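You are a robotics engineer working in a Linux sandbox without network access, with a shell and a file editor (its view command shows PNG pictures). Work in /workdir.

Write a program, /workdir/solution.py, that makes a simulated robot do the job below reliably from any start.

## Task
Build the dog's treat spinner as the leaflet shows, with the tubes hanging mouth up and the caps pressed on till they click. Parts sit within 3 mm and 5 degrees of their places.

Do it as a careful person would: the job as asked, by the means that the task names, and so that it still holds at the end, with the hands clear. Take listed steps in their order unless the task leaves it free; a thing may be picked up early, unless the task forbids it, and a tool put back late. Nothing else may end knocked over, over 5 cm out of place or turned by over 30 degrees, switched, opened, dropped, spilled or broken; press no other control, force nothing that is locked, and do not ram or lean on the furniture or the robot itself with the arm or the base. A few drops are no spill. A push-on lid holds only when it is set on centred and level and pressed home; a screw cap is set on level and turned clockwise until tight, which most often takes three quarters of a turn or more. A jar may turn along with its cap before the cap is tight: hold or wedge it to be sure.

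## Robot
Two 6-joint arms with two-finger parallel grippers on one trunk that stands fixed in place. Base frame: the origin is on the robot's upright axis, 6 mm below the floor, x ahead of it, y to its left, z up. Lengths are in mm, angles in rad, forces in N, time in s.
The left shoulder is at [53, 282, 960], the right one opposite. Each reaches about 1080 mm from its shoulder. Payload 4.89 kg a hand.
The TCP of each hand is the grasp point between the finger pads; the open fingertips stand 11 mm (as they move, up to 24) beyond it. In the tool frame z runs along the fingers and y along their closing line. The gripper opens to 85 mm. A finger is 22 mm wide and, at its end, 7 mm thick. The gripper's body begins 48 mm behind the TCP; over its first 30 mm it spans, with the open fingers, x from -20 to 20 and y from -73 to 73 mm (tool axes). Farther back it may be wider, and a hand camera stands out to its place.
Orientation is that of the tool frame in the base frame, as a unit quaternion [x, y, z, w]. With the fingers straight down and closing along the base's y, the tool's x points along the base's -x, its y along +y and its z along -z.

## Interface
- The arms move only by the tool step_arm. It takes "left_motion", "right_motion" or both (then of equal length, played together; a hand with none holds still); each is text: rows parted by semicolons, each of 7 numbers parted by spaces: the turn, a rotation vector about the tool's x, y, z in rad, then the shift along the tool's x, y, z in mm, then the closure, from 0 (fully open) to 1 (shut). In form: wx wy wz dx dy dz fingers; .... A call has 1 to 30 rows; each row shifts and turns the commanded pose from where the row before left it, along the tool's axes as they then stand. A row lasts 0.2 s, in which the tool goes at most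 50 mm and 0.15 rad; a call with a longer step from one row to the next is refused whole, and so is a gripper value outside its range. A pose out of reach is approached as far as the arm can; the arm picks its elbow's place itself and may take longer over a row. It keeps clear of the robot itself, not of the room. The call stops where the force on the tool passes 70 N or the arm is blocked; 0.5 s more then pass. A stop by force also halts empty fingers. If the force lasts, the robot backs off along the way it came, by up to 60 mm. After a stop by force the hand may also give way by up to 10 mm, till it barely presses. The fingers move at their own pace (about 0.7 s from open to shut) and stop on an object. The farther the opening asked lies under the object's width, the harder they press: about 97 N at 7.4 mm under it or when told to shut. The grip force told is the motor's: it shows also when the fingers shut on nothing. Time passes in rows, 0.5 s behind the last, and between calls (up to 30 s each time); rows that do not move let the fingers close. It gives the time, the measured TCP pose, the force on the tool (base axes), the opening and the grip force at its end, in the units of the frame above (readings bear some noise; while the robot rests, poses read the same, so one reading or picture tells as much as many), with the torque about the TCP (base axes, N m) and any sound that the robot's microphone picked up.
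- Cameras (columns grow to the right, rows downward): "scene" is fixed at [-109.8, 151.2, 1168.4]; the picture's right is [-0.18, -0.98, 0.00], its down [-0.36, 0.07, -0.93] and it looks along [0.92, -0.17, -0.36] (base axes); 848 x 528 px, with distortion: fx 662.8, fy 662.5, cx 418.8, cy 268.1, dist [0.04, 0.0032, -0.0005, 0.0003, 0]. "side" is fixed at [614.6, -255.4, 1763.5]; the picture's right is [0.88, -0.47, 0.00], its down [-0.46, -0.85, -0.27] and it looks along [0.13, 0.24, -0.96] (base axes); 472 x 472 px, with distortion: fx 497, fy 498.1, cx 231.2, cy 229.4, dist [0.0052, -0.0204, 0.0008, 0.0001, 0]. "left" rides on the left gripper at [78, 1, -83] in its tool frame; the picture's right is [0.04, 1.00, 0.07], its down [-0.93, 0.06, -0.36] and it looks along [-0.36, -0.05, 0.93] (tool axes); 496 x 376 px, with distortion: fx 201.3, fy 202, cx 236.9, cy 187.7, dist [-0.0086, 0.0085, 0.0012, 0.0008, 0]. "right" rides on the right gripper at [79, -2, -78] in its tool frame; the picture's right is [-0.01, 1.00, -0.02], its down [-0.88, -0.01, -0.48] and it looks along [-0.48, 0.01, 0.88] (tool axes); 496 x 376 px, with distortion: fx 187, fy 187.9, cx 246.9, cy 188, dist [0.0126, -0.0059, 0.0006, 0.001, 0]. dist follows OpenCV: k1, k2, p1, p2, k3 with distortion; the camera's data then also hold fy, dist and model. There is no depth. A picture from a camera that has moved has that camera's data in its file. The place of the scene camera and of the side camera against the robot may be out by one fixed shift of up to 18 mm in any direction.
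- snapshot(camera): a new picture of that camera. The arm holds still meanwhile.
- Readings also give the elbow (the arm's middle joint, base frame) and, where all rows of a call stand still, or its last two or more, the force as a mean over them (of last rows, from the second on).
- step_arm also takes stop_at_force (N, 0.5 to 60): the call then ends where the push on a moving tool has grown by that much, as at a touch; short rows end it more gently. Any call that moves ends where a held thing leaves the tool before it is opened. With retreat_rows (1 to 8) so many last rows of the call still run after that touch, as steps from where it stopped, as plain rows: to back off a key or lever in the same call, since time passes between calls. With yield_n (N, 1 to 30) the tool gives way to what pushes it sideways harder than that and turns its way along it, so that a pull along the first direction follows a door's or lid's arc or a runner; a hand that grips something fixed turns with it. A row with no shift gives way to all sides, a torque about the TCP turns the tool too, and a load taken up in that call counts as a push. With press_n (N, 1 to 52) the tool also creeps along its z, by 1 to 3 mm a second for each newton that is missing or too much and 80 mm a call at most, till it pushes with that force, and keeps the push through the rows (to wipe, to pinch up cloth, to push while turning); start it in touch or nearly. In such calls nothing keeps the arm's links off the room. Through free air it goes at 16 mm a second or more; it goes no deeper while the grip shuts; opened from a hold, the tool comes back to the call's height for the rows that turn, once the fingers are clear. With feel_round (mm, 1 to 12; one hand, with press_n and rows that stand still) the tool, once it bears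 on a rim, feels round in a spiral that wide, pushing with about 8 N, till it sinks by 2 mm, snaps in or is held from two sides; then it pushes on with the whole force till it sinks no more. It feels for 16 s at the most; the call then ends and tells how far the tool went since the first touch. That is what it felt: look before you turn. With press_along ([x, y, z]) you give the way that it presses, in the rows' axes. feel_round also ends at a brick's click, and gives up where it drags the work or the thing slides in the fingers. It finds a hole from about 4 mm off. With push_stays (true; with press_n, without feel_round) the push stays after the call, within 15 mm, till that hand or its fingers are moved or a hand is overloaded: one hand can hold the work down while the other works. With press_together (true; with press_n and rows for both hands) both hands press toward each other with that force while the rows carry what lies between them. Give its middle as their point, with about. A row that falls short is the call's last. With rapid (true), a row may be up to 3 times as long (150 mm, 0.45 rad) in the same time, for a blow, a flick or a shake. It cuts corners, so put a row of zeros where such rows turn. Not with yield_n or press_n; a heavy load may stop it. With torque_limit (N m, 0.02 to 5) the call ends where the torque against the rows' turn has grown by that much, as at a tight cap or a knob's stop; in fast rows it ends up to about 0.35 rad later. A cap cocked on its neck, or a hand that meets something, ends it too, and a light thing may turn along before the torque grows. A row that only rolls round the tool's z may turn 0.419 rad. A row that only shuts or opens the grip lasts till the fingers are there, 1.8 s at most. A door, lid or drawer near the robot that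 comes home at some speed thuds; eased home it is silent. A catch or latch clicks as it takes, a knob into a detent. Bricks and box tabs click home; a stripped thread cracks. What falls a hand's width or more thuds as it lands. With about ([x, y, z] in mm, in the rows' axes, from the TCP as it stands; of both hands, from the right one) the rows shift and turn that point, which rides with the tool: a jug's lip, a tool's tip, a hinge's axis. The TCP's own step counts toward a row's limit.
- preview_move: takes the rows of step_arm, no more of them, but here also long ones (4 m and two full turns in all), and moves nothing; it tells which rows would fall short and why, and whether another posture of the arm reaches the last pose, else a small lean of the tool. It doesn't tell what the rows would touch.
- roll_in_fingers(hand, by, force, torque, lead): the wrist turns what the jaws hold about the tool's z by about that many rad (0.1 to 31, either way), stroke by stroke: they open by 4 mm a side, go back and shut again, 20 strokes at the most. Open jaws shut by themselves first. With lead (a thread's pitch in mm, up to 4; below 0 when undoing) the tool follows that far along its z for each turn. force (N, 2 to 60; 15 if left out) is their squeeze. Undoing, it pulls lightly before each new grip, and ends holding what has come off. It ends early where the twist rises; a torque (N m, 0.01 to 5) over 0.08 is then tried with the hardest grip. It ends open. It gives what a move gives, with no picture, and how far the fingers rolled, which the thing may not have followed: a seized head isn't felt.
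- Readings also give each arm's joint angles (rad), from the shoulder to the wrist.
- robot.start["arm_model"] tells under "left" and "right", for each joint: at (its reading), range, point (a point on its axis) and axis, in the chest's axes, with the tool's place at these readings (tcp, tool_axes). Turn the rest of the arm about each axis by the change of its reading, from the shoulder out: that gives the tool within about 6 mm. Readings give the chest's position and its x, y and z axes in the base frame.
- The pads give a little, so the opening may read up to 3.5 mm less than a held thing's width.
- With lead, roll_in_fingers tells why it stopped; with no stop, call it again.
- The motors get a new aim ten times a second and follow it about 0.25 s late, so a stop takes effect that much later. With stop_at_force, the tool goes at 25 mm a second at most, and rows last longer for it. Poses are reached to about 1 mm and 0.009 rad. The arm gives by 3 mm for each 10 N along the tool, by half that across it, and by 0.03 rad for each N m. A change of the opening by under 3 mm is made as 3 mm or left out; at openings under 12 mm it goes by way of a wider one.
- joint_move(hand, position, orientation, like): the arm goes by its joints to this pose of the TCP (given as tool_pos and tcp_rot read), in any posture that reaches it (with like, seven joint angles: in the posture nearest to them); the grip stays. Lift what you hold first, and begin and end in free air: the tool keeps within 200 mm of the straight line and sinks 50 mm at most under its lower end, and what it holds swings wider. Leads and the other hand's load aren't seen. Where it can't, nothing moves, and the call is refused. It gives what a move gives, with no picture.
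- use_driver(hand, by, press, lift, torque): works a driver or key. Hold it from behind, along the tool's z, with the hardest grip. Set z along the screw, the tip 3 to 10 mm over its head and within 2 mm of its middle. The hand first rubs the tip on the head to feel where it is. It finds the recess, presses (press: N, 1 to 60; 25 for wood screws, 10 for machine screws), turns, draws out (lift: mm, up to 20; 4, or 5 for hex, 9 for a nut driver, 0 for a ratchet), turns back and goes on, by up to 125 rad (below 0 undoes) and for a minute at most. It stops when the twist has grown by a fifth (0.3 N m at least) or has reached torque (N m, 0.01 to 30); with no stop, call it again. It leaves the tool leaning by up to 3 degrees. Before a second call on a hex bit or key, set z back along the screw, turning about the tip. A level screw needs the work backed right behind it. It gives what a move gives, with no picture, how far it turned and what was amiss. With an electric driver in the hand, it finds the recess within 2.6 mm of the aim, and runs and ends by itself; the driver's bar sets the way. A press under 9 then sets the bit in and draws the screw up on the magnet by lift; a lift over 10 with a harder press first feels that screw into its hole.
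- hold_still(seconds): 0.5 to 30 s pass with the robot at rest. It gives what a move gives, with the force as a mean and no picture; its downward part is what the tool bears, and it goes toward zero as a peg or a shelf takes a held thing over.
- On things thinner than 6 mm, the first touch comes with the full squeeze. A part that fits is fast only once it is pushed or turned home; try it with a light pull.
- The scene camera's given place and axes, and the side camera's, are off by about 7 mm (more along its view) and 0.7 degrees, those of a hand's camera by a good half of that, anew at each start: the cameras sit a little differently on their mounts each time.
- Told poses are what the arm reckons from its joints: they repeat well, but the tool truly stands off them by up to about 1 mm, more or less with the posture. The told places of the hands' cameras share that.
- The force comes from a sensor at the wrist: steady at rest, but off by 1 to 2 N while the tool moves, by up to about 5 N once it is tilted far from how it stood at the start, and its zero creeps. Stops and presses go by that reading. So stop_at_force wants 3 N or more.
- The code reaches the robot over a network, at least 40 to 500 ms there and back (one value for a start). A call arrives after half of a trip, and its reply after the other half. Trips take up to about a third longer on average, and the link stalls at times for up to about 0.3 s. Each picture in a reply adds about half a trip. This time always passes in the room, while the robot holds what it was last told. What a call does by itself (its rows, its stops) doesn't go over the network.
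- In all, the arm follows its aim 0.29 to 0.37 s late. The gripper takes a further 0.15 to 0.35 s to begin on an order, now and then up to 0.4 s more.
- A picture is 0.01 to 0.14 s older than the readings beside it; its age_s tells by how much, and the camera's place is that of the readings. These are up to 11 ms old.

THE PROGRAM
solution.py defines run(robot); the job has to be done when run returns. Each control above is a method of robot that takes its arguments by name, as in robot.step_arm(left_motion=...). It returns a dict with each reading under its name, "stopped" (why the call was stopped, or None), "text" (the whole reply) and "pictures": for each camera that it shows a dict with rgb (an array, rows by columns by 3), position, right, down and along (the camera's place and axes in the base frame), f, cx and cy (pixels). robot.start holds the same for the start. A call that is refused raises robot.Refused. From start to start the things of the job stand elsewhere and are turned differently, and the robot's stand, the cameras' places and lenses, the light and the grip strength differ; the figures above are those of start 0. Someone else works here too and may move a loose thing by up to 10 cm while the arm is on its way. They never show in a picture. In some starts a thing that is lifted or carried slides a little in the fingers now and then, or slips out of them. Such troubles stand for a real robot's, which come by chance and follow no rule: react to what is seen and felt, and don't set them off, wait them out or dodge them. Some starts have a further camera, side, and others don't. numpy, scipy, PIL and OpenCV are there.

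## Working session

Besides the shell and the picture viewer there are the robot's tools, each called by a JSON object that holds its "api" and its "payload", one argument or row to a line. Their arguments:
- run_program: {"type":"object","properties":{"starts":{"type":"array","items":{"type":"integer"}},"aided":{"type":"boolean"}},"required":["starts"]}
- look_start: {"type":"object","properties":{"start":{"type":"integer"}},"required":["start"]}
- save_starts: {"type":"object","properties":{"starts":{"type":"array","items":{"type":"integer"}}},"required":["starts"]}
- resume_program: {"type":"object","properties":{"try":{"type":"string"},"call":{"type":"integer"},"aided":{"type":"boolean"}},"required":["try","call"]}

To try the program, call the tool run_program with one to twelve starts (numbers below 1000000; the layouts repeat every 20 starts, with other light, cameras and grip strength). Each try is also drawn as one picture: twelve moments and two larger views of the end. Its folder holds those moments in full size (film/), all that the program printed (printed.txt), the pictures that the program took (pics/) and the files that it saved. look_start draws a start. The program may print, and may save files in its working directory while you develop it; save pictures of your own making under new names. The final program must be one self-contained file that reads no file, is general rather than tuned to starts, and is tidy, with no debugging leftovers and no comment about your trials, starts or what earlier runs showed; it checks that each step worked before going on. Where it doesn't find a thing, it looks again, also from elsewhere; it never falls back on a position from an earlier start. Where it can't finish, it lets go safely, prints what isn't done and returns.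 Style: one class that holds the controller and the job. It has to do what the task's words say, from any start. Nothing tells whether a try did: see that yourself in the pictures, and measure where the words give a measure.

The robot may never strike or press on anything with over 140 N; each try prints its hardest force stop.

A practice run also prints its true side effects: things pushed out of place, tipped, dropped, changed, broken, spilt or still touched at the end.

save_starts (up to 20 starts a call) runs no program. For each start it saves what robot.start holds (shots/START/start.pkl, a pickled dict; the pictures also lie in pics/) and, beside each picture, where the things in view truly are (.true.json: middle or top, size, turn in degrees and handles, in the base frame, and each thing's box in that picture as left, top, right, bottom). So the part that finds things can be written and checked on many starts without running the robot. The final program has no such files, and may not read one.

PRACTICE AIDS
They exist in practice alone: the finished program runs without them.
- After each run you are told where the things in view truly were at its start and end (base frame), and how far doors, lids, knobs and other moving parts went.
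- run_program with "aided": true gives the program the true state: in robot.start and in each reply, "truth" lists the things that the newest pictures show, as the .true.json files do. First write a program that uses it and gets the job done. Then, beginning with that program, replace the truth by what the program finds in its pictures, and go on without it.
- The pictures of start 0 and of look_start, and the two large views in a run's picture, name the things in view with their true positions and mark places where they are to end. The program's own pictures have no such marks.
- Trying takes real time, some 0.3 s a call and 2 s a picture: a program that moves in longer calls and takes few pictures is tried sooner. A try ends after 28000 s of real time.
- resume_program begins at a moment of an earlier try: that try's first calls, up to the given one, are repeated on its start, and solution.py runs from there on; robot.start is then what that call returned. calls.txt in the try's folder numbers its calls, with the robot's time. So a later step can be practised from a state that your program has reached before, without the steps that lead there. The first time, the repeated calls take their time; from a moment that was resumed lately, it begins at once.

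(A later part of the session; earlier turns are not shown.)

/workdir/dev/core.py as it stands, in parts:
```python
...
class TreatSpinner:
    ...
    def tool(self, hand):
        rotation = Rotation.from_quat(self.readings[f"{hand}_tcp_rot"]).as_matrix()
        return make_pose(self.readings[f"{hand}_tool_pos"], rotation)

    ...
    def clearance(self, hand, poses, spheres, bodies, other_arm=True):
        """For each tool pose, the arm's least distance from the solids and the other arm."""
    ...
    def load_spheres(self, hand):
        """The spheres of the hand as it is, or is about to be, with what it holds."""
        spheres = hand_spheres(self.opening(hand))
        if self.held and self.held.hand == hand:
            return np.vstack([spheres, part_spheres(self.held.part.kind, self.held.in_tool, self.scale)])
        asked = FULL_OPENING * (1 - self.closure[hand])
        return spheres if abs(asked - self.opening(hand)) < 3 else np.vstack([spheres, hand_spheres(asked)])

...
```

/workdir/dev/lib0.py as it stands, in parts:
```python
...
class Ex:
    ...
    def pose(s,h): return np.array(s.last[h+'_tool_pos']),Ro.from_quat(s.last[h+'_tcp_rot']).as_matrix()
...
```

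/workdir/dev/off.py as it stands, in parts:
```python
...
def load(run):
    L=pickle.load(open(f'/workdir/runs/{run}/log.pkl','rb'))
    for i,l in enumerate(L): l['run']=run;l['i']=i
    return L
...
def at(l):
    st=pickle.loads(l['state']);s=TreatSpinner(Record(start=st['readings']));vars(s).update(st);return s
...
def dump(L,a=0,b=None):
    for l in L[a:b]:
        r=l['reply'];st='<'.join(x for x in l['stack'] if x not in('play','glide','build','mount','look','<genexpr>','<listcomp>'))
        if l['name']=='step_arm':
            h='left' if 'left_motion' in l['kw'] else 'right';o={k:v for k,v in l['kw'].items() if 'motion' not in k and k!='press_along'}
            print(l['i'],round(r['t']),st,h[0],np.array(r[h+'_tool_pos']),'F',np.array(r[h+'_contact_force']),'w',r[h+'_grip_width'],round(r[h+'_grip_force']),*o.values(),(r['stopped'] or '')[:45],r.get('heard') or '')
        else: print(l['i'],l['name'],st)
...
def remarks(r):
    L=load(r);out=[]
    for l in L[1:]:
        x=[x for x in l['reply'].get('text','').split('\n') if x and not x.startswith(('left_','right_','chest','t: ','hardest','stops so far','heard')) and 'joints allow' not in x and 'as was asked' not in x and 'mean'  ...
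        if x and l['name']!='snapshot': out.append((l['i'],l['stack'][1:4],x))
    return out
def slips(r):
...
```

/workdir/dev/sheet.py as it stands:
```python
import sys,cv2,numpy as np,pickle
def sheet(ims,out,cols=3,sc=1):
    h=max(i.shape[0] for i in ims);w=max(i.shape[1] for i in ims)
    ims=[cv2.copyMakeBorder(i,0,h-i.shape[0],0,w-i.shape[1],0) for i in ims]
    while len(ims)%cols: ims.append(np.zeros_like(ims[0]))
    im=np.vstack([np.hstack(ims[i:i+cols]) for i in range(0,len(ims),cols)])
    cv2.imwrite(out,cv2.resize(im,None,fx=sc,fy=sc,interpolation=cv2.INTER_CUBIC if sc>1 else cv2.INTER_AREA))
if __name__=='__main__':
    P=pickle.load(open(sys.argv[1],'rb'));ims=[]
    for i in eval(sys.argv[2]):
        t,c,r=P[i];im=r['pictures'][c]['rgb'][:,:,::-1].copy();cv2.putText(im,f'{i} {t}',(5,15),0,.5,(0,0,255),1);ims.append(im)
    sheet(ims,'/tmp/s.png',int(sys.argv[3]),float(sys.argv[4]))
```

```bash
cd /workdir/dev; cat f_job.py z_log.py off.py
```

```text
    # ------------------------------------------------------------------------ handling

    def lower(self, hand, goal, stride=5.0):
        """Goes down to a pose, unless the hand touches something first; tells how much is left of the way."""
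        self.glide(hand, goal, stride, stop_at_force=TOUCH)
        return norm(self.tool(hand)[:3, 3] - goal[:3, 3])

    def rise(self, hand, lift):
        """Goes straight up, and on to flight level."""
        clear = shifted(self.aim[hand], lift * Z)
        high = self.above(hand, self.aim[hand])
        way = between(self.aim[hand], clear, 12)
        self.play(hand, way + between(clear, high, 25) if high[2, 3] > clear[2, 3] else way)

    def move_fingers(self, hand, opening):
        self.set_opening(hand, opening)
        self.play(hand, [self.aim[hand]] * 2)

    def pick(self, plan):
        """Grips a loose part, unless a closer look on the way down shows it to lie the other way round."""
        hand, part, opening = plan.hand, plan.part, plan.width + 2 * FINGER_GAP[plan.snug]
        before = inverse(part.pose) @ self.before(part.kind, part.pose, plan.grip, opening)
        self.trying = part.pose @ plan.grip
        self.park(OTHER[hand])
        self.move_fingers(hand, opening)
        self.travel(hand, self.above(hand, part.pose @ before))
        for height, stride in ((min(LIFT[part.kind], 60), 5), (0, 3)):
            if not self.locate(part, self.look(hand)):
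                return self.rise(hand, 35)
            if self.lower(hand, shifted(part.pose @ before, height * Z), stride) > 4:
                raise Setback(f"something is in the way over a {part.kind}")
        if pose_gap(before, plan.grip)[0] > 1 and self.lower(hand, part.pose @ plan.grip, 3) > 4:
            raise Setback(f"something is in the way beside a {part.kind}")
        self.move_fingers(hand, plan.width - SQUEEZE)
        if not -5 < self.opening(hand) - plan.width < 2.5:
            raise Setback(f"the fingers missed a {part.kind}")
        view = self.look(hand)
        miss = inverse(view.tool) @ part.pose @ plan.grip
        centred = make_pose(miss[:3, 3] * (X + Z), turn(turn_vector(miss[:3, :3]) * Y))
        part.pose = view.tool @ centred @ inverse(plan.grip)
        self.locate(part, view, gripped=True)
        self.loose = [other for other in self.loose if other is not part]
        self.held = Record(hand=hand, part=part, width=plan.width, in_tool=inverse(view.tool) @ part.pose)
        self.held.seen = self.fit_held(view, self.held.in_tool, 1.5)

    def let_go(self):
        """Opens the fingers, takes them away and feels whether they are empty. Gives a picture of what was left."""
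        held, self.held = self.held, None
        hand, kind, opening = held.hand, held.part.kind, held.width + 2 * FINGER_GAP[False]
        self.move_fingers(hand, opening)
        before = self.before(kind, self.aim[hand] @ held.in_tool, inverse(held.in_tool), opening)
        if pose_gap(before, self.aim[hand])[0] > 1:
            self.glide(hand, before, 5)
        self.rise(hand, LIFT[kind])
        view = self.look(hand)
        self.move_fingers(hand, held.width - SQUEEZE)
        if self.opening(hand) > held.width - 7:
            self.held = held
            raise Setback(f"a {kind} clung to a finger")
        return view

    def lay_down(self, pose):
        """Sets the held part on the table."""
        hand, part = self.held.hand, self.held.part
        self.trying = pose @ inverse(self.held.in_tool)
        self.travel(hand, self.above(hand, self.trying))
        self.locate_held(self.look(hand))
        goal = pose @ inverse(self.held.in_tool)
        if self.lower(hand, shifted(goal, 8 * Z)) > 4 or self.lower(hand, shifted(goal, -Z), 1.5) > 6:
            raise Setback(f"something is in the way under a {part.kind}")
        part.pose = pose
        self.loose.append(part)
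        self.let_go()

    def push(self, part):
        """Pushes a part into the open with the shut fingers."""
        hand, self.trying, shift = self.plan_push(part)
        self.park(OTHER[hand])
        self.move_fingers(hand, 0)
        self.travel(hand, self.above(hand, self.trying))
        if all(self.lower(hand, shifted(self.trying, height * Z)) < 4 for height in (50, 0)):
            self.glide(hand, shifted(self.aim[hand], shift), 5, stop_at_force=TOUCH)

    def mounting_pose(self, place):
        """The tool pose that puts the held part in its place."""
        held = self.held
        seats, grip = np.array([self.seat(*place), self.seat(*place) @ HALF_TURN]), inverse(held.in_tool)
        poses = seats @ grip
        costs = self.rate_holds(held.hand, held.part, seats, grip, held.width, True) + 1.2 * poses[:, 2, 0].clip(0)
        if not np.isfinite(costs.min()):
            raise Setback(f"a {place[0]} can't be mounted as it is held")
        return poses[np.argmin(costs + [0.05 * pose_gap(pose, self.aim[held.hand])[1] for pose in poses])]

    def line_up(self, place):
        """Brings the held part just over its place, checking the base and the hold on the way."""
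        hand, kind, confirmed = self.held.hand, place[0], False
        for _ in range(5):
            self.trying = self.mounting_pose(place)
            self.travel(hand, self.above(hand, self.trying))
            self.locate_held(self.look(hand))
            goal = self.mounting_pose(place)
            self.travel(hand, self.above(hand, goal))
            free = all(self.lower(hand, shifted(goal, height * Z)) < 4 for height in (LIFT[kind], ENTRY[kind] + 7))
            view = self.look(hand)
            self.locate_held(view)
            in_place = free and (self.track_base([view]) or confirmed)
            distance, angle = pose_gap(goal, self.mounting_pose(place))
            if in_place and distance < 6 and angle < 5 * DEG:
                return self.mounting_pose(place)
            self.rise(hand, LIFT[kind] - ENTRY[kind])
            if not in_place:
                former = self.base.pose
                if not self.locate_base(self.circle(hand, former[:3, 3], 3)):
                    raise Setback("the base is not to be seen")
                confirmed = pose_gap(former, self.base.pose)[0] < 3
        raise Setback(f"the way to the place of a {kind} is not free")

    def insert(self, place):
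        """Lowers the held part into its place, feeling for it if it lands on the rim."""
        hand, kind = self.held.hand, place[0]
        for _ in range(2):
            goal = self.line_up(place)
            self.clicked.discard(place)
            self.glide(hand, shifted(goal, (ENTRY[kind] + 4) * Z))
            for feeling in (False, True):
                if feeling:
                    self.play(hand, [self.aim[hand]] * 6, press_n=10, feel_round=4,
                              press_along=(-self.aim[hand][2, :3]).tolist())
                self.lower(hand, shifted(self.aim[hand], (goal[2, 3] - 2 - self.aim[hand][2, 3]) * Z), 1.2)
                left = self.tool(hand)[2, 3] - goal[2, 3]
                note("   insert", place, feeling, np.round(self.base.pose[:3, :3].T @ (self.tool(hand) - goal)[:3, 3], 1), self.force(hand), place in self.clicked)
                if place in self.clicked or left < min(ENTRY[kind] - 2.5, 8):
                    return
            self.rise(hand, LIFT[kind])
        raise Setback(f"a {kind} did not go into its place")

    def press(self, place):
        """Presses a cap home from above with the shut fingers, harder each time till it clicks."""
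        top = carry(self.seat(*place), SIZE["cap"] * self.scale * Z / 2)
        poses = []
        for twist, lean in product(range(-180, 180, 15), range(-50, 51, 10)):
            rotation = hand_rotation(twist * DEG) @ turn(lean * DEG * Y)
            corner = (-11 * np.sign(round(rotation[2, 0], 2)), 0, fingertip(0))
            poses.append(make_pose(top - rotation @ corner, rotation))
        costs = np.array([self.rate_poses(hand, shifted(poses, 6 * Z), 0, 20) for hand in HANDS])
        costs += [[norm(self.aim[hand][:3, 3] - top) / 1000 + 0.05 * pose_gap(pose, self.aim[hand])[1]
                   for pose in poses] for hand in HANDS]
        if not np.isfinite(costs.min()):
            raise Setback("a cap is out of reach")
        row, index = np.unravel_index(costs.argmin(), costs.shape)
        hand, on_base = HANDS[row], inverse(self.base.pose) @ poses[index]
        self.trying = poses[index]
        self.park(OTHER[hand])
        self.move_fingers(hand, 0)
        self.travel(hand, self.above(hand, poses[index]))
        for height in (40, 12):
            seen = self.track_base([self.look(hand)])
            if self.lower(hand, shifted(self.base.pose @ on_base, height * Z)) > 4:
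                raise Setback("something is in the way over a cap")
        if not seen and not self.track_base([self.look(hand)]):
            raise Setback("the cap to be pressed is not where it was")
        goal = self.base.pose @ on_base
        for push in (30, 56):
            if place not in self.clicked:
                self.glide(hand, shifted(goal, -(3 + 0.5 * push) * Z), 1.2, stop_at_force=push)
                note("   press", push, place in self.clicked, bool(self.readings["stopped"]), self.force(hand), np.round((self.tool(hand) - goal)[:3, 3], 1))
                self.glide(hand, shifted(self.aim[hand], (10 + 0.4 * abs(self.force(hand)[2])) * Z), 6)
        self.rise(hand, 20)
        if place not in self.clicked:
            raise Setback("a cap did not click")

    # ------------------------------------------------------------------------ the job

    def places(self):
        """All places in the leaflet's order. The posts go in toward the left arm, which then leans over empty sockets."""
        sockets = sorted(range(4), key=lambda index: index * self.base.pose[:2, 0] @ (-0.3, 1))
        return [*product(["post"], sockets), *product(["tube"], range(3)), *product(["cap"], range(4))]

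    def mount(self, place):
        """Brings a part to a place, or a step nearer to it. A part that has fallen on the spinner comes first."""
        wanted, spinner = self.seated(*place), self.solids(self.assembly())
        parts = [part for part in self.loose if (part.kind, part.colour) == (wanted.kind, wanted.colour)]
        if not parts:
            raise Setback(f"no {wanted.colour} {wanted.kind} is to be seen")
        parts = [part for part in parts if part.pose[2, 3] > self.table + 22
                 and min(distance_to(body, part.pose[:3, 3]) for body in spinner) < 25] or parts
        plan = self.plan(parts, place, snug=False) or self.plan(parts, place, snug=True)
        if not plan:
            self.push(parts[0])
            raise Setback(f"a {wanted.kind} had to be pushed into the open")
        note(place, plan.hand, round(plan.cost, 1), plan.layover is not None, plan.snug, self.readings["t"])
        self.pick(plan)
        if not self.held:
            return
        self.rise(plan.hand, LIFT[wanted.kind])
        if plan.layover is not None:
            return self.lay_down(plan.layover)
        self.insert(place)
        self.fitted.append(place)
        if not self.find_mounted(place, [self.let_go()]):
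            raise Setback(f"a {wanted.kind} does not seem to sit right")

    def straighten(self, place):
        """Grips a part that sits askew and eases it into its place."""
        part = self.askew.pop(place)
        self.fitted.remove(place)
        try:
            plan = self.plan([part], place, snug=True)
            if not plan or plan.layover is not None:
                raise Setback(f"a {part.kind} sits askew where no hand gets at it")
            note("straighten", place, plan.hand, round(plan.cost, 1))
            self.pick(plan)
            if self.held:
                self.lower(plan.hand, self.mounting_pose(place), 1.2)
                self.let_go()
        finally:
            self.fitted.append(place)

    def put_aside(self):
        """Lays the held part on a free spot of the table."""
        held = self.held
        self.locate_held(self.look(held.hand))
        for poses in self.free_poses(held.part, FACES[held.part.kind]):
            costs = self.rate_holds(held.hand, held.part, poses, inverse(held.in_tool), held.width, True)
            if np.isfinite(costs.min()):
                return self.lay_down(poses[np.argmin(costs + 3 * (np.arange(len(costs)) // 18))])
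        raise Setback(f"there is no free spot for a {held.part.kind}")

    def free_hands(self):
        """Lifts the hands out of the work and empties them."""
        for hand in HANDS:
            depth = self.table + FLIGHT_LEVEL - self.lowest_point(hand, self.aim[hand])
            if depth < 5:
                continue
            if not self.held and self.opening(hand) > 3:
                self.move_fingers(hand, self.opening(hand) + 6)
                self.lower(hand, self.aim[hand] @ make_pose(-30 * Z))
            self.rise(hand, min(depth, 90))
        if self.held:
            self.put_aside()

    def undone(self):
        """The places that are empty or whose cap has not clicked, or else those whose part sits askew."""
        return [place for place in self.places()
                if place not in self.fitted or (place[0] == "cap" and place not in self.clicked)] or list(self.askew)

    def work(self, setbacks):
        """Goes on with the job from whatever state it is in, till it is done and checked."""
        if self.order is None:
            self.calibrate()
        else:
            self.free_hands()
            self.scan(aside=(0, 30, -30)[setbacks % 3])
        for _ in range(MOST_STEPS):
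            if not self.undone():
                self.inspect()
                break
            self.place = self.undone()[0]
            if self.place not in self.fitted:
                self.mount(self.place)
            elif self.place[0] == "cap" and self.place not in self.clicked:
                self.press(self.place)
            else:
                self.straighten(self.place)
            self.trying = None
        if self.undone():
            raise Setback(f"a {self.undone()[0][0]} is not as it should be")
        self.withdraw()

    def withdraw(self):
        """Takes both hands away from the table, as far as there is room."""
        for hand in HANDS:
            with suppress(Setback):
                self.park(hand)

    def give_up(self):
        """Lets go safely, takes the hands away and says what is left to do."""
        with suppress(Setback):
            self.free_hands()
        with suppress(Setback):
            if self.held:
                self.lower(self.held.hand, shifted(self.aim[self.held.hand], -400 * Z))
                self.let_go()
        self.withdraw()
        print("Not done:", ", ".join(f"{kind} {index + 1}" for kind, index in self.undone()) or "the last check")

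    def build(self):
        for setbacks in range(MOST_SETBACKS):
            try:
                self.work(setbacks)
                return print("The spinner is built.")
            except Setback as setback:
                print(f"Setback: {setback}.")
                note("SETBACK", setback, self.readings["t"])
                self.failed += [] if self.trying is None else [self.trying]
                self.trying = None
        if self.order is None:
            return print("Not done: no part is mounted.")
        self.give_up()


def run(robot):
    TreatSpinner(robot).build()


# ---- development logging (not in the final file)
import sys as _sys, pickle as _pickle, copy as _copy, time as _time
_run = run
_notes = []
_logs = []
def note(*a): _notes.append(f'{len(_logs[0]) - 1} ' + ' '.join(map(str, a)))
class _Log:
    def __init__(s, robot):
        s._r = robot; s.Refused = robot.Refused; s.log = []; _logs.append(s.log)
        s.start = s._note('start', {}, robot.start, None, [])
    def _note(s, name, kw, r, state, stack):
        e = dict(name=name, kw=kw, reply={k: v for k, v in r.items() if k not in ('pictures', 'truth')}, truth=r.get('truth'), state=state, stack=stack,
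                 pics={c: {k: v for k, v in p.items() if k != 'rgb'} | {'png': cv2.imencode('.png', p['rgb'])[1]} for c, p in (r.get('pictures') or {}).items()})
        s.log.append(e)
        return {k: v for k, v in r.items() if k != 'truth'}
    def __getattr__(s, name):
        def call(**kw):
            f = _sys._getframe(1); me = f.f_locals.get('self'); stack = []
            while f and f.f_code.co_name != 'run': stack.append(f.f_code.co_name); f = f.f_back
            state = _pickle.dumps({k: v for k, v in vars(me).items() if k not in ('robot', 'readings')} | {'readings': {k: v for k, v in me.readings.items() if k != 'pictures'}})
            return s._note(name, kw, getattr(s._r, name)(**kw), state, stack)
        return call
def run(robot):
    r = _Log(robot); t = _time.process_time()
    try: _run(r)
    finally:
        open('notes.txt', 'w').write('\n'.join(_notes) + '\n'); _pickle.dump(r.log, open('log.pkl', 'wb')); print('cpu', round(_time.process_time() - t), 'calls', len(r.log))
import sys,pickle,time,glob;sys.path.insert(0,'/workdir/dev');sys.path.insert(0,'/workdir')
from core import *
import core
core.note=print
from sheet import sheet
np.set_printoptions(precision=2,suppress=True,linewidth=200)
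def load(run):
    L=pickle.load(open(f'/workdir/runs/{run}/log.pkl','rb'))
    for i,l in enumerate(L): l['run']=run;l['i']=i
    return L
def shots(L,fn=None): return [l for l in L if l['name']=='snapshot' and (fn is None or fn in l['stack']) and ('png' in l['pics'][l['kw']['camera']] or glob.glob(f"/workdir/runs/{l['run']}/pics/{l['i']:03d}_*.png"))]
def at(l):
    st=pickle.loads(l['state']);s=TreatSpinner(Record(start=st['readings']));vars(s).update(st);return s
def pic(l):
    c=l['kw']['camera']
    if 'png' in l['pics'][c]: return dict(l['pics'][c],rgb=cv2.imdecode(l['pics'][c]['png'],1))
    return dict(l['pics'][c],rgb=cv2.imread(f"/workdir/runs/{l['run']}/pics/{l['i']:03d}_{c}.png")[:,:,::-1])
def vw(s,l):
    s.readings=pickle.loads(l['state'])['readings'];return s.prepare(l['kw']['camera'],pic(l))
def things(ls):
    T={}
    for l in ls:
        for t in l['truth'] or []: T[(t['name'],tuple(t['centre']))]=t
    return list(T.values())
NAME={'post':'forked post','cap':'keeper cap','tube':'treat tube','base':'spinner base'}
def err(p,T):
    c=[t for t in T or [] if t['name']==NAME[p.kind]]
    if not c: return np.full(4,np.nan)
    t=min(c,key=lambda t:norm(p.pose[:3,3]-t['centre']))
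    a=np.degrees(np.arctan2(p.pose[1,2],p.pose[0,2])) if p.kind=='post' and t['tilt']>45 else yaw(p.pose)
    return np.array([*(p.pose[:3,3]-t['centre']),(a-t['yaw']+90)%180-90])
def yaw(T): return np.degrees(np.arctan2(T[1,0],T[0,0]))
def draw(view,parts,scale,k=2,blockers=(),masked=True):
    im=cv2.resize((view.rgb[:,:,::-1]*(.75+.25*view.free[...,None])*255).astype(np.uint8),None,fx=k,fy=k,interpolation=cv2.INTER_CUBIC)
    for p in parts:
        t=trace_edges(view,p,scale,list(blockers)+[b for q in parts if q is not p for b in solids_of(q,scale)],3,masked)
        if not t: continue
        f=(t.rating*np.exp(-.5*(t.places/.7)**2)).max(1)
        for q,g in zip(project(view,t.points),f): cv2.circle(im,tuple(np.round((q+.5)*k-.5).astype(int)),1,(255,255,0) if g>.4 else (255,0,255),-1)
    return im
def dump(L,a=0,b=None):
    for l in L[a:b]:
        r=l['reply'];st='<'.join(x for x in l['stack'] if x not in('play','glide','build','mount','look','<genexpr>','<listcomp>'))
        if l['name']=='step_arm':
            h='left' if 'left_motion' in l['kw'] else 'right';o={k:v for k,v in l['kw'].items() if 'motion' not in k and k!='press_along'}
            print(l['i'],round(r['t']),st,h[0],np.array(r[h+'_tool_pos']),'F',np.array(r[h+'_contact_force']),'w',r[h+'_grip_width'],round(r[h+'_grip_force']),*o.values(),(r['stopped'] or '')[:45],r.get('heard') or '')
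        else: print(l['i'],l['name'],st)
def held_sheet(ls,cols=3,k=1,crop=None):
    ims=[]
    for l in ls:
        s=at(l);v=vw(s,l);P=s.assembly()
        if s.held: P=[make_part(s.held.part.kind,v.tool@s.held.in_tool,s.held.part.colour)]+P
        else: P=P+s.loose
        im=draw(v,P,s.scale,k,masked=False);cv2.putText(im,str(l['i']),(5,15),0,.5,(0,0,255),1);ims.append(im)
    sheet(ims,'/tmp/s.png',cols,1)
def remarks(r):
    L=load(r);out=[]
    for l in L[1:]:
        x=[x for x in l['reply'].get('text','').split('\n') if x and not x.startswith(('left_','right_','chest','t: ','hardest','stops so far','heard')) and 'joints allow' not in x and 'as was asked' not in x and 'mean' not in x and 'first touch' not in x and 'it sank' not in x and 'left the tool' not in x]
        if x and l['name']!='snapshot': out.append((l['i'],l['stack'][1:4],x))
    return out
def slips(r):
    L=load(r)
    for l in L[1:]:
        rep=l['reply']
        if l['name']=='step_arm' and rep['stopped'] and not any(w in rep['stopped'] for w in ('force on the tool changed','it sank')):
            s=at(l);h='left' if 'left_motion' in l['kw'] else 'right'
            g=[m for m in L[:l['i']] if 'move_fingers' in m['stack']][-1]
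            print(r,l['i'],l['stack'][1:4],s.held and s.held.part.kind,'t since grip',round(rep['t']-g['reply']['t'],1),'grip F',g['reply'][h+'_grip_force'],'h',round(rep[h+'_tool_pos'][2]-s.table),'uv',carry(inverse(s.leaflet),rep[h+'_tool_pos'])[:2].round(),'from',np.subtract(rep[h+'_tool_pos'],g['reply'][h+'_tool_pos']).round(),rep['stopped'][:60])
```

```bash
cd /workdir/dev; sed -n 165,235p b_vis.py; export OMP_NUM_THREADS=1; python3 -c "
from off import *
for n in (25,29,34,43,47,52,60,61,66,70,78,83):
    r=f'022_start{n}'
    slips(r)
    for x in remarks(r): print('   ',r,x)
" 2>&1 | cut -c1-330
```

```text
    local = (points - view.pose[:3, 3]) @ view.pose[:3, :3]
    depth = np.maximum(local[..., 2], 1e-3)
    x, y = np.clip(local[..., 0] / depth, -2, 2), np.clip(local[..., 1] / depth, -2, 2)
    k1, k2, p1, p2, k3 = view.dist
    r2 = x * x + y * y
    gain = 1 + np.clip(r2 * (k1 + r2 * (k2 + r2 * k3)), -0.25, 0.25)
    return np.stack([view.focal[0] * (x * gain + 2 * p1 * x * y + p2 * (r2 + 2 * x * x)) + view.centre[0],
                     view.focal[1] * (y * gain + 2 * p2 * x * y + p1 * (r2 + 2 * y * y)) + view.centre[1]], -1)


def sample(image, pixels):
    """An image's values at a list or grid of pixels, 0 outside it."""
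    grid = pixels.astype(np.float32).reshape(-1, pixels.shape[-2], 2)
    return cv2.remap(image, grid, None, cv2.INTER_LINEAR).reshape(pixels.shape[:-1] + image.shape[2:])


def make_view(camera, picture):
    told = make_pose(picture["position"], np.array([picture["right"], picture["down"], picture["along"]]).T)
    return Record(camera=camera, picture=picture, told=told, rgb=picture["rgb"].astype(np.float32) / 255)


def correct_view(view, fix):
    """Sets a view's camera to the told one, corrected in its place, axes, focal length, centre and distortion."""
    picture = view.picture
    view.pose = view.told @ make_pose(fix[:3], turn(fix[3:6]))
    view.focal = np.array([picture["f"], picture.get("fy", picture["f"])]) * (1 + fix[6])
    view.centre = (picture["cx"], picture["cy"]) + fix[7:9]
    view.dist = picture.get("dist", np.zeros(5)) + np.eye(5)[0] * fix[9]


def nearest_views(views, point, count):
    """The views that show a point from closest by."""
    showing = [view for view in views if sample(view.free, project(view, point[None]))[0] > 0.9]
    return sorted(showing, key=lambda view: norm(view.pose[:3, 3] - point))[:count]


def mask_robot(view):
    """Marks where in the picture the robot and its load leave the view free."""
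    (centres, radii), (rows, columns) = view.robot, view.rgb.shape[:2]
    u, v = np.meshgrid(np.arange(1.5, columns, 4), np.arange(1.5, rows, 4))
    rays = np.stack([(u - view.centre[0]) / view.focal[0], (v - view.centre[1]) / view.focal[1], 1 + 0 * u], -1)
    local = (centres - view.pose[:3, 3]) @ view.pose[:3, :3]
    tangent = np.sqrt(np.maximum(norm(local) ** 2 - (radii + 3) ** 2, 1))
    free = (rays / norm(rays)[..., None] @ local.T < tangent).all(-1)
    view.free = cv2.resize(free.astype(np.float32), (columns, rows))


def neutral_colour(view, points=None):
    """The usual colour of the pale things in the picture or at given points of it, if there are enough."""
    if points is None:
        colours = view.rgb[::5, ::5].reshape(-1, 3)
    else:
        pixels = project(view, points)
        colours = sample(view.rgb, pixels)[sample(view.free, pixels) > 0.9]
    top = colours.max(1)
    pale = colours[(top > 0.25) & (top < 0.97) & (colours.min(1) > 0.7 * top)]
    return np.median(pale / pale.mean(1, keepdims=True), 0) if len(pale) > 80 else None


def find_colours(view, neutral):
    """Adds maps from 0 to 1: for the parts' colours, for any strong colour, for pale things and for bare table."""
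    smooth = cv2.GaussianBlur(view.rgb, (0, 0), 0.6)
    hue, saturation, value = cv2.split(cv2.cvtColor(smooth / np.float32(neutral), cv2.COLOR_RGB2HSV))
    strong, lit = ramp(saturation, 0.10, 0.23), ramp(value, 0.1, 0.2)
    view.maps = {"any": strong * ramp(saturation * value, 0.025, 0.06), "pale": (1 - strong) * lit,
                 "bare": ramp(saturation, 0.11, 0.07) * lit}
    for colour, (low, high) in HUES.items():
        off = np.abs((hue - (low + high) / 2 + 180) % 360 - 180) - (high - low) / 2
        view.maps[colour] = view.maps["any"] * ramp(off, 4, -4)
    view.vivid = 2.6 * smooth - 1.6 * smooth.mean(2, keepdims=True)

022_start47 202 ['rise', 'mount', 'work'] post t since grip 3.1 grip F 74.5 h 150 uv [ -69. -190.] from [ -1.   0. 122.] stopped in row 8 (left hand): the held thing left the tool; 
022_start47 409 ['rise', 'mount', 'work'] cap t since grip 3.7 grip F 74.5 h 171 uv [  64. -346.] from [  0.  -0. 145.] stopped in row 8 (right hand): the held thing left the tool;
022_start66 52 ['rise', 'mount', 'work'] post t since grip 3.7 grip F 21.8 h 173 uv [-110. -355.] from [  1.   1. 145.] stopped in row 9 (left hand): the held thing left the tool; 
022_start66 104 ['rise', 'mount', 'work'] post t since grip 2.3 grip F 21.3 h 71 uv [-124. -149.] from [-0.  0. 46.] stopped in row 5 (left hand): the held thing left the tool; 
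022_start66 193 ['rise', 'mount', 'work'] post t since grip 2.9 grip F 21.7 h 128 uv [  11. -330.] from [ -1.  -0. 101.] stopped in row 7 (left hand): the held thing left the tool; 
022_start66 325 ['rise', 'mount', 'work'] tube t since grip 3.4 grip F 21.6 h 203 uv [ 476. -371.] from [ -0.  -0. 128.] stopped in row 11 (right hand): the held thing left the tool
022_start66 591 ['travel', 'line_up', 'insert'] cap t since grip 5.2 grip F 21.9 h 171 uv [  77. -277.] from [144.  44. 146.] stopped in row 5 (left hand): the held thing left the tool; 
    022_start66 (356, ['travel', 'pick', 'mount'], ['left hand out of reach, approached as far as the arm can: row 21 (row 21: the arm would meet the other arm; short by 44.0 mm and 0.017 rad)'])
    022_start66 (386, ['travel', 'pick', 'mount'], ['left hand out of reach, approached as far as the arm can: row 21 (row 21: the arm would meet the other arm; short by 44.0 mm and 0.035 rad)'])
    022_start66 (416, ['travel', 'pick', 'mount'], ['left hand out of reach, approached as far as the arm can: row 21 (row 21: the arm would meet the other arm; short by 44.0 mm and 0.035 rad)'])
    022_start66 (446, ['travel', 'pick', 'mount'], ['left hand out of reach, approached as far as the arm can: row 21 (row 21: the arm would meet the other arm; short by 34.0 mm and 0.017 rad)'])
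```

```bash
cd /workdir/dev; export OMP_NUM_THREADS=1; python3 -c "
from off import *
L=load('022_start66')
dump(L,322,328);dump(L,352,360);dump(L,444,448);dump(L,470,490)
l=L[356];s=at(l);r=l['reply']
for k,v in r.items():
    if k!='text': print(k,v)
print([ (p.kind,p.colour,p.pose[:3,3].round()) for p in s.loose])
s.readings=r
print(s.clearance('left',[s.tool('left'),s.aim['left']],s.load_spheres('left'),[]))
print(s.aim['left'])
" 2>&1 | cut -c1-250; grep -v '^[0-9]*    ' ../runs/022_start66/notes.txt
```

```text
322 772 lower<pick<work r [ 585.9 -384.4  805. ] F [ 0.2 -0.2 -0.2] w 56.9 0 5.0  
323 774 move_fingers<pick<work r [ 585.9 -384.4  805.3] F [ 0.1 -0.1  0.4] w 45.6 22  
324 snapshot pick<work
325 778 rise<work r [ 585.7 -384.8  933.3] F [-0.6  0.  -0.6] w 30.8 0 stopped in row 11 (right hand): the held thin 
326 780 travel<travel_to_best<park<look_over_table<scan<work r [ 399.5 -469.8 1070.1] F [-0.4  0.1  0. ] w 30.8 0  
327 784 travel<travel_to_best<face<look_over_table<scan<work l [760.5 321.8 983.2] F [ 0.2 -0.4 -0.3] w 21.1 0  
352 835 travel<travel_to_best<face<circle<search<scan<work r [ 550.7 -433.1  923.7] F [-0.2 -0.5 -0.5] w 30.8 0  
353 snapshot circle<search<scan<work
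354 845 travel<travel_to_best<park<pick<work r [ 399.4 -469.6 1070.3] F [-0.6 -0.2 -0.3] w 30.8 0  
355 848 move_fingers<pick<work l [ 399.9  469.4 1071.7] F [ 0.4 -0.3  0.2] w 57.1 0  
356 853 travel<pick<work l [ 522.9 -385.   907.5] F [-0.1  0.   0.2] w 57.1 0  
357 858 travel<travel_to_best<face<look_over_table<scan<work l [701.5 380.4 984.1] F [-0.1 -0.4 -0.3] w 57.1 0  
358 snapshot look_over_table<scan<work
359 860 travel<travel_to_best<face<look_over_table<scan<work l [549.2 251.6 982.6] F [0.6 0.2 0.3] w 57.1 0  
444 1062 travel<travel_to_best<park<pick<work r [ 400.3 -470.5 1070.1] F [-0.4 -0.6 -0.2] w 30.8 0  
445 1063 move_fingers<pick<work l [ 400.3  469.4 1069.5] F [ 0.7  0.  -0.1] w 57.1 0  
446 1069 travel<pick<work l [ 526.1 -394.1  910.7] F [-0.4 -0.1  0.7] w 57.1 0  
447 1073 travel<travel_to_best<face<look_over_table<scan<work l [699.3 381.8 980. ] F [ 0.7  0.1 -0.1] w 57.1 0  
470 1122 travel<travel_to_best<face<circle<search<scan<work r [ 550.5 -549.3  929.4] F [ 0.  -1.7 -1. ] w 30.8 0  
471 snapshot circle<search<scan<work
472 1124 travel<travel_to_best<face<circle<search<scan<work r [ 559.6 -432.9  916.7] F [-0.5 -1.3 -0.1] w 30.8 0  
473 snapshot circle<search<scan<work
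474 1135 move_fingers<pick<work r [ 559.6 -432.8  916.9] F [-0.3 -1.1 -0.2] w 56.9 0  
475 1137 travel<pick<work r [ 542.4 -430.   902.2] F [-1.9 -1.5  0.4] w 56.9 0  
476 snapshot pick<work
477 1142 lower<pick<work r [ 542.6 -429.4  822.9] F [-2.2 -1.3  0.5] w 56.9 0 5.0  
478 snapshot pick<work
479 1148 lower<pick<work r [ 543.  -429.8  762.1] F [-1.9 -1.7  0.8] w 56.9 0 5.0  
480 1150 move_fingers<pick<work r [ 543.1 -429.8  762.3] F [-1.9 -1.7  0.7] w 45.6 22  
481 snapshot pick<work
482 1154 rise<work r [ 542.5 -430.3  906.9] F [-1.8 -1.8 -0.3] w 45.6 22  
483 1158 travel<lay_down<work r [ 639.2 -338.8  906.4] F [-0.5 -2.4 -1.2] w 45.6 22  
484 snapshot lay_down<work
485 1166 lower<lay_down<work r [ 639.2 -339.3  766.7] F [-0.8 -2.  -0.9] w 45.6 22 5.0  
486 1168 lower<lay_down<work r [ 639.3 -339.7  762.6] F [-1.  -2.3 -0.4] w 45.6 22 5.0 stopped in row 5 (right hand): the force on t 
487 1170 move_fingers<let_go<lay_down<work r [ 639.3 -339.6  762.6] F [-0.8 -2.  -0.4] w 56.9 0  
488 1173 rise<let_go<lay_down<work r [ 638.7 -339.4  896.9] F [-1.2 -1.8 -0.8] w 56.9 0  
489 snapshot let_go<lay_down<work
stopped None
t 853.0
left_tool_pos [522.9, -385.0, 907.5]
left_tcp_rot [-0.036, 0.967, -0.056, 0.247]
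left_contact_force [-0.1, 0.0, 0.2]
left_ft_torque [0.02, 0.0, -0.01]
left_grip_width 57.1
left_grip_force 0.0
left_joint angles [0.997, 1.058, 0.0, 0.737, 2.162, 1.936, 1.002]
left_elbow [254.9, 105.0, 1169.1]
left hand out of reach, approached as far as the arm can row 21 (row 21: the arm would meet the other arm; short by 44.0 mm and 0.017 rad)
right_tool_pos [399.9, -469.4, 1069.9]
right_tcp_rot [0.0, 1.0, 0.0, -0.001]
right_contact_force [-0.4, 0.0, -0.5]
right_ft_torque [0.01, -0.06, 0.01]
right_grip_width 30.8
right_grip_force 0.1
right_joint angles [-0.545, -0.421, 0.0, 2.084, 1.662, 1.573, -0.543]
right_elbow [-85.1, -324.1, 1347.9]
left joints allow a turn about the tool's z of [4.014, -1.92]
chest position [0.0, -0.0, 959.9]
chest axes [[1.0, -0.0001, 0.0], [0.0001, 1.0, -0.0001], [0.0, 0.0001, 1.0]]
[('tube', 'red', array([ 698., -255.,  771.])), ('cap', 'green', array([593., -84., 739.])), ('cap', 'green', array([540., -31., 739.])), ('cap', 'green', array([ 545., -251.,  739.])), ('cap', 'green', array([ 576., -161.,  739.])), ('tube', 'yellow
[-34.22 -70.27]
[[  -0.86   -0.04    0.51  529.67]
 [  -0.1     0.99   -0.1  -427.88]
 [  -0.5    -0.13   -0.86  901.74]
 [   0.      0.      0.      1.  ]]
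42 ('post', 3) left 1.6 False False 81.3
52 SETBACK a post slipped out of the fingers 118.5
73 ('post', 3) left 1.6 False False 154.0
95 ('post', 2) left 2.8 True False 218.8
104 SETBACK a post slipped out of the fingers 245.9
128 ('post', 2) left 2.8 True False 288.0
146 ('post', 2) left 1.6 False False 347.3
167 ('post', 1) left 3.1 True False 396.0
184 ('post', 1) left 1.6 False False 442.5
193 SETBACK a post slipped out of the fingers 462.6
217 ('post', 1) left 3.1 True False 504.1
235 ('post', 1) left 1.6 False False 563.4
256 ('post', 0) left 3.9 True False 612.9
273 ('post', 0) left 1.6 False False 657.4
294 ('tube', 0) right 0.0 False False 706.5
316 ('tube', 1) right 0.0 False False 756.1
325 SETBACK a tube slipped out of the fingers 777.5
353 ('tube', 1) left 4.3 True False 834.8
356 SETBACK the left hand fell short by 44 mm (None) 853.0
383 ('tube', 1) left 7.2 True False 907.5
386 SETBACK the left hand fell short by 45 mm (None) 923.2
413 ('tube', 1) left 10.2 True False 977.0
416 SETBACK the left hand fell short by 48 mm (None) 994.0
443 ('tube', 1) left 15.3 True False 1050.4
446 SETBACK the left hand fell short by 34 mm (None) 1068.6
473 ('tube', 1) right 14.5 True False 1124.5
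490 ('tube', 1) right 3.7 True False 1175.2
509 ('tube', 1) left 0.0 False False 1229.8
514 ('tube', 1) left 0.0 False False 1241.8
535 ('tube', 2) right 0.0 False False 1286.5
557 ('cap', 0) left 0.5 False False 1336.4
581 ('cap', 1) left 0.5 False False 1390.4
591 SETBACK a cap slipped out of the fingers 1414.8
612 ('cap', 1) left 1.9 False False 1449.4
643 ('cap', 2) left 0.5 False False 1523.7
673 ('cap', 3) right 0.5 False False 1579.9
```

View /workdir/runs/022_start66/film.png

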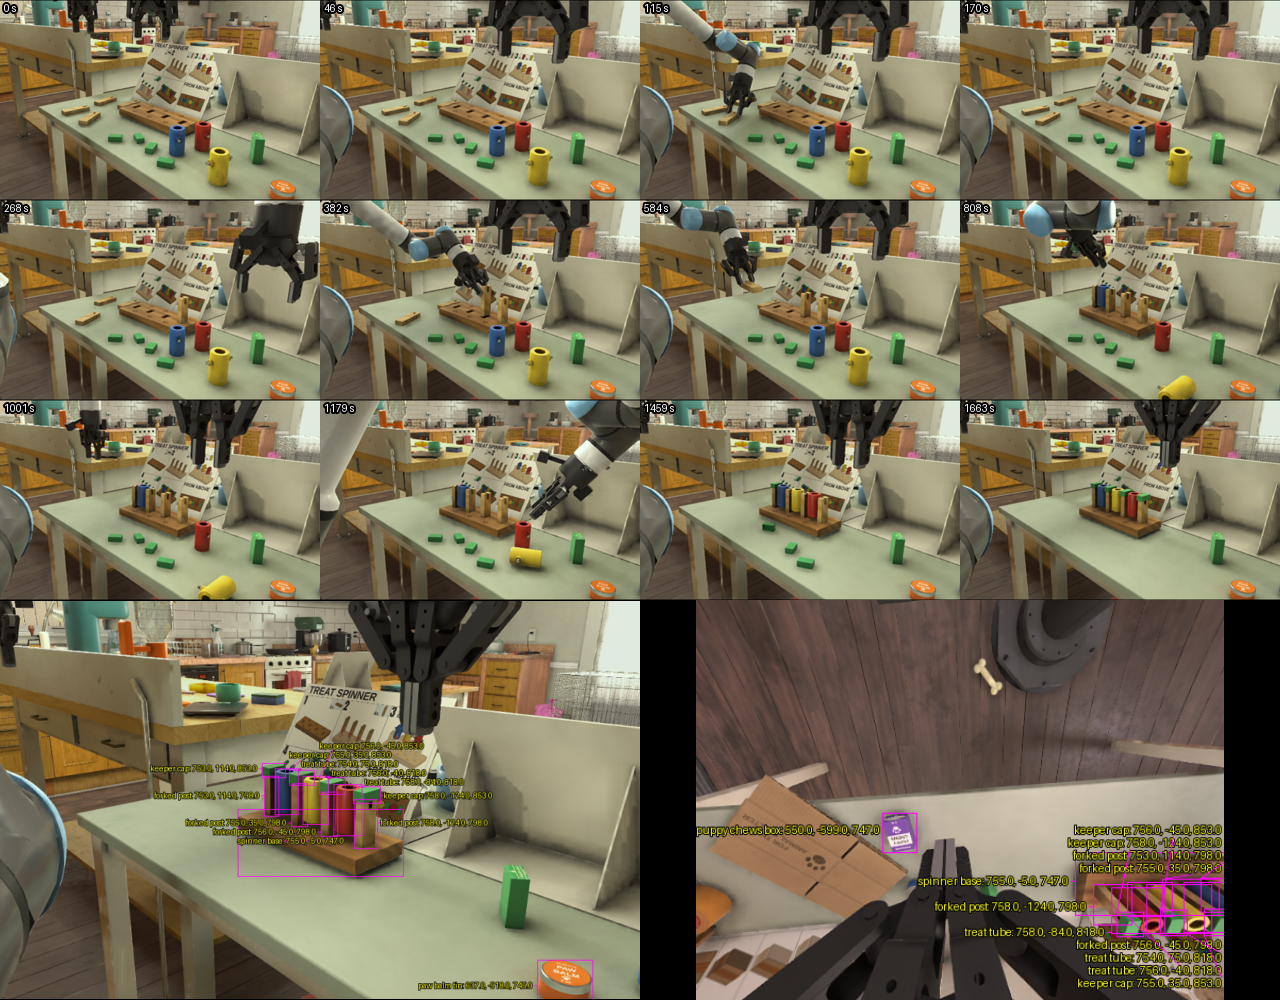

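```bash
cd /workdir/dev; export OMP_NUM_THREADS=1; grep -n -B6 -A12 SETBACK ../runs/022_start52/notes.txt | cut -c1-170; cat ../runs/022_start*/notes.txt | grep seated | awk '{print $3, $(NF-1), $NF}' | sort -k2 -n | awk '$3>=20' | head -20
```

```text
1-42 ('post', 3) left 1.6 False False 63.4
2-46    locate [ 0.6 -0.5] 0.0 0.8 59 other 0.0 post False
3-48    locate [0. 0.] 0.0 0.0 59 other 0.0 post False
4:48 SETBACK a post is no longer where it was 90.1
5-64    BASE [-0.2  0.3] 0.1 0.7 724
6-72    BASE [-0.1 -0.3] 0.1 0.8 858
7-72 ('post', 3) left 1.6 False False 122.8
8-76    locate [ 0.6 -0.6] 0.2 0.8 59 other 0.0 post False
9-78    locate [-0.  -0.2] 0.1 0.8 59 other 0.0 post False
10-81    locate [-0.4 -0.5] 0.4 0.69 66 other 0.0 post True
11-84    held [[-0.1, -0.1, 0.1], [0.2, -0.1, -0.1]] [-0.  -0.1 -0. ] 0.77 0.75
12-88    held [[-0.1, 0.1, 0.6], [0.9, -0.0, -0.7]] [ 0.  -0.8  0.1] 0.64 0.75
13-88    base [ 0.4 -0.1] 0.2 0.73 45
14-90    insert ('post', 3) False [-0.2 -0.3 17.4] [-1.1  3.1  0.9] False
15-92    insert ('post', 3) True [-4.1  2.8  0.6] [ 5.1 -1.6 12.5] False
16-96    seated ('post', 3) [ 0.2  0.4 -0.5] 1.4 0.22 54
17:96 SETBACK a post does not seem to sit right 196.2
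18-112    BASE [-3.1  2.5] 1.5 0.64 605
19-120    BASE [ 0.2 -0.3] 0.1 0.77 1010
20-120    seated ('post', 3) [-0.1  0.1  0.1] 0.3 0.68 288
21-120 ('post', 2) left 1.6 False False 230.4
22-124    locate [ 0.5 -0. ] 0.0 0.75 59 other 0.0 post False
23-126    locate [0.1 0.2] 0.0 0.76 59 other 0.0 post False
24-129    locate [-0.6  0.1] 1.0 0.63 63 other 0.0 post True
25-132    held [[0.0, -0.2, -0.1], [-0.5, 0.2, 0.8]] [ 0.1  0.5 -0.2] 0.74 0.71
26-136    held [[0.3, -0.2, -0.3], [-0.8, 0.1, 1.1]] [ 0.1  0.9 -0.1] 0.68 0.71
27-136    base [0.4 0.1] 0.1 0.82 51
28-138    insert ('post', 2) False [-0.2  0.1 17.5] [-0.2  1.9  0.9] False
29-140    insert ('post', 2) True [-0.7 -0.5  0.1] [-0.7  1.4 12.4] False
('post', 0.22 54
('tube', 0.52 90
('post', 0.54 55
('post', 0.54 62
('post', 0.55 45
('post', 0.56 62
('tube', 0.56 97
('post', 0.57 20
('post', 0.57 54
('cap', 0.58 221
('cap', 0.58 52
('post', 0.59 148
('post', 0.59 62
('tube', 0.59 313
('tube', 0.59 420
('cap', 0.6 265
('post', 0.6 141
('post', 0.6 144
('post', 0.6 145
('post', 0.6 53
```

View /workdir/runs/022_start52/film.png

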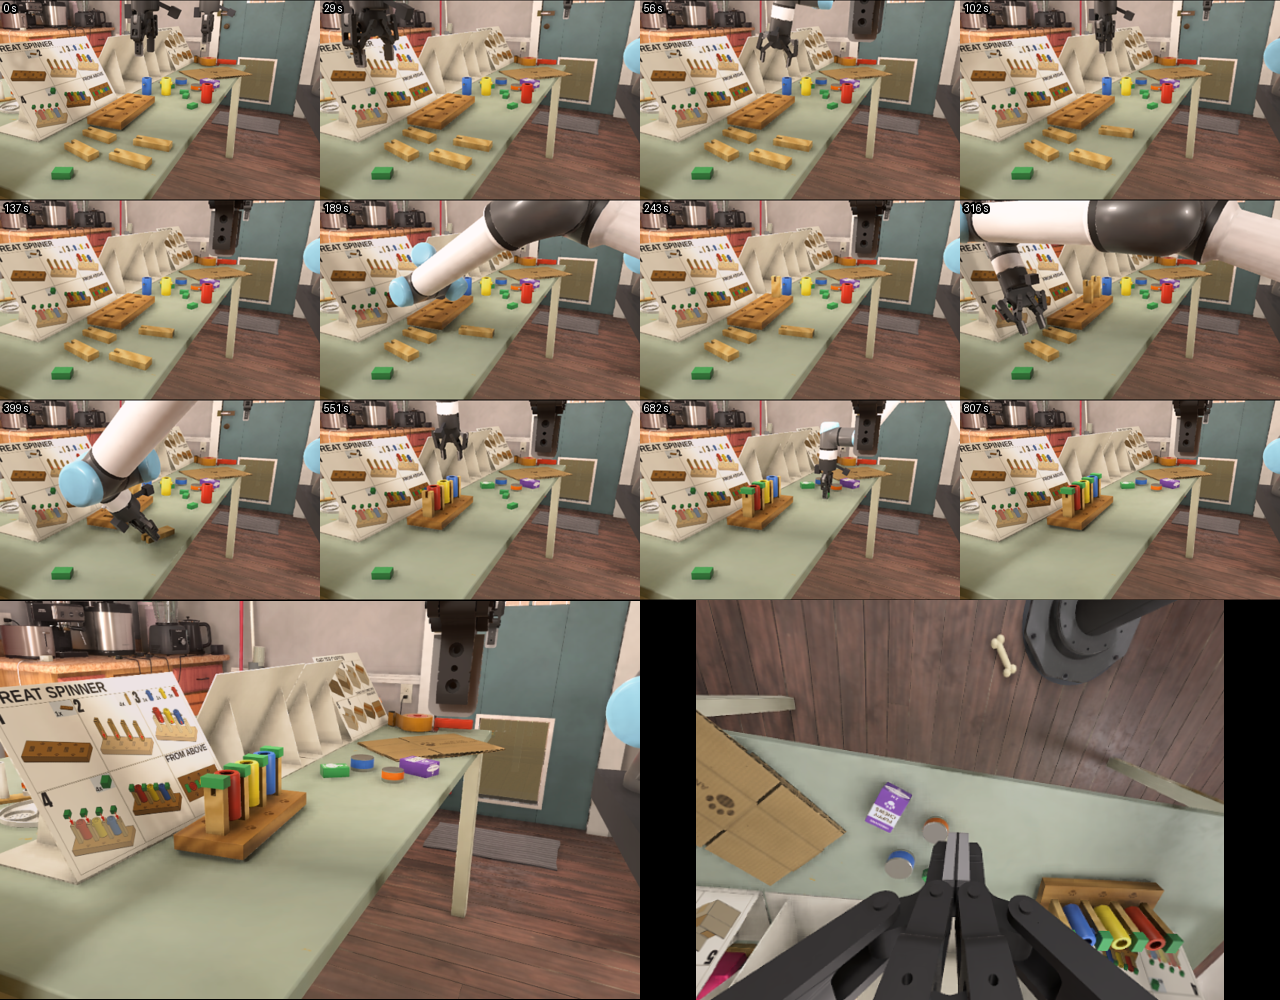

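```bash
cd /workdir/dev; cat ed.py; awk 'length>120 && $0 !~ /^ *note\(/ {print FILENAME": "FNR": "length": "$0}' a_geom.py b_vis.py c_ctl.py d_see.py e_plan.py f_job.py; grep -n "park(" *_*.py; python3 -c "import pyflakes" ; python3 -c "import pycodestyle"
```

```text
def sub(f,a,b):
    s=open(f).read();assert a in s,(f,a);open(f,'w').write(s.replace(a,b))
def cut(f,a,b,new):
    s=open(f).read();i=s.index(a);j=s.index(b,i+1) if b else len(s);open(f,'w').write(s[:i]+new+s[j:])
b_vis.py: 34: 124:     return make_pose(spot + np.abs(face) @ SIZE[kind] * scale * Z / 2, turn(yaw * Z) @ [along, np.cross(face, along), face])
b_vis.py: 395: 122:         results.append((weight @ fitness[rows, chosen] - 0.3 * norm(so_far + change) ** 2, change, fitness[rows, chosen]))
d_see.py: 171: 121:         fit = fit_edges([view], [part], self.scale, (doubt, 0.5, doubt), tilt, self.solids(self.assembly()), axes, False)
e_plan.py: 16: 123:         costs += 2 * ramp(self.clearance(hand, halfway, spheres, self.solids(self.loose + self.assembly()), False), 6, -14)
e_plan.py: 141: 123:             costs = np.array([sum(self.rate_poses(hand, shifted(poses, t * length * way), 0, 45, part if t else None, True)
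f_job.py: 175: 122:         """All places in the leaflet's order. The posts go in toward the left arm, which then leans over empty sockets."""
c_ctl.py:177:    def park(self, hand):
collect_tail.py:20:            s.park(OTHER[h]);sd=SIDE[h]
d_see.py:86:        self.park(OTHER[hand])
d_see.py:218:        self.park(OTHER[hand])
f_job.py:24:        self.park(OTHER[hand])
f_job.py:78:        self.park(OTHER[hand])
f_job.py:153:        self.park(OTHER[hand])
f_job.py:274:                self.park(hand)Traceback (most recent call last):
  File "<string>", line 1, in <module>
    import pyflakes
ModuleNotFoundError: No module named 'pyflakes'
Traceback (most recent call last):
  File "<string>", line 1, in <module>
    import pycodestyle
ModuleNotFoundError: No module named 'pycodestyle'
```

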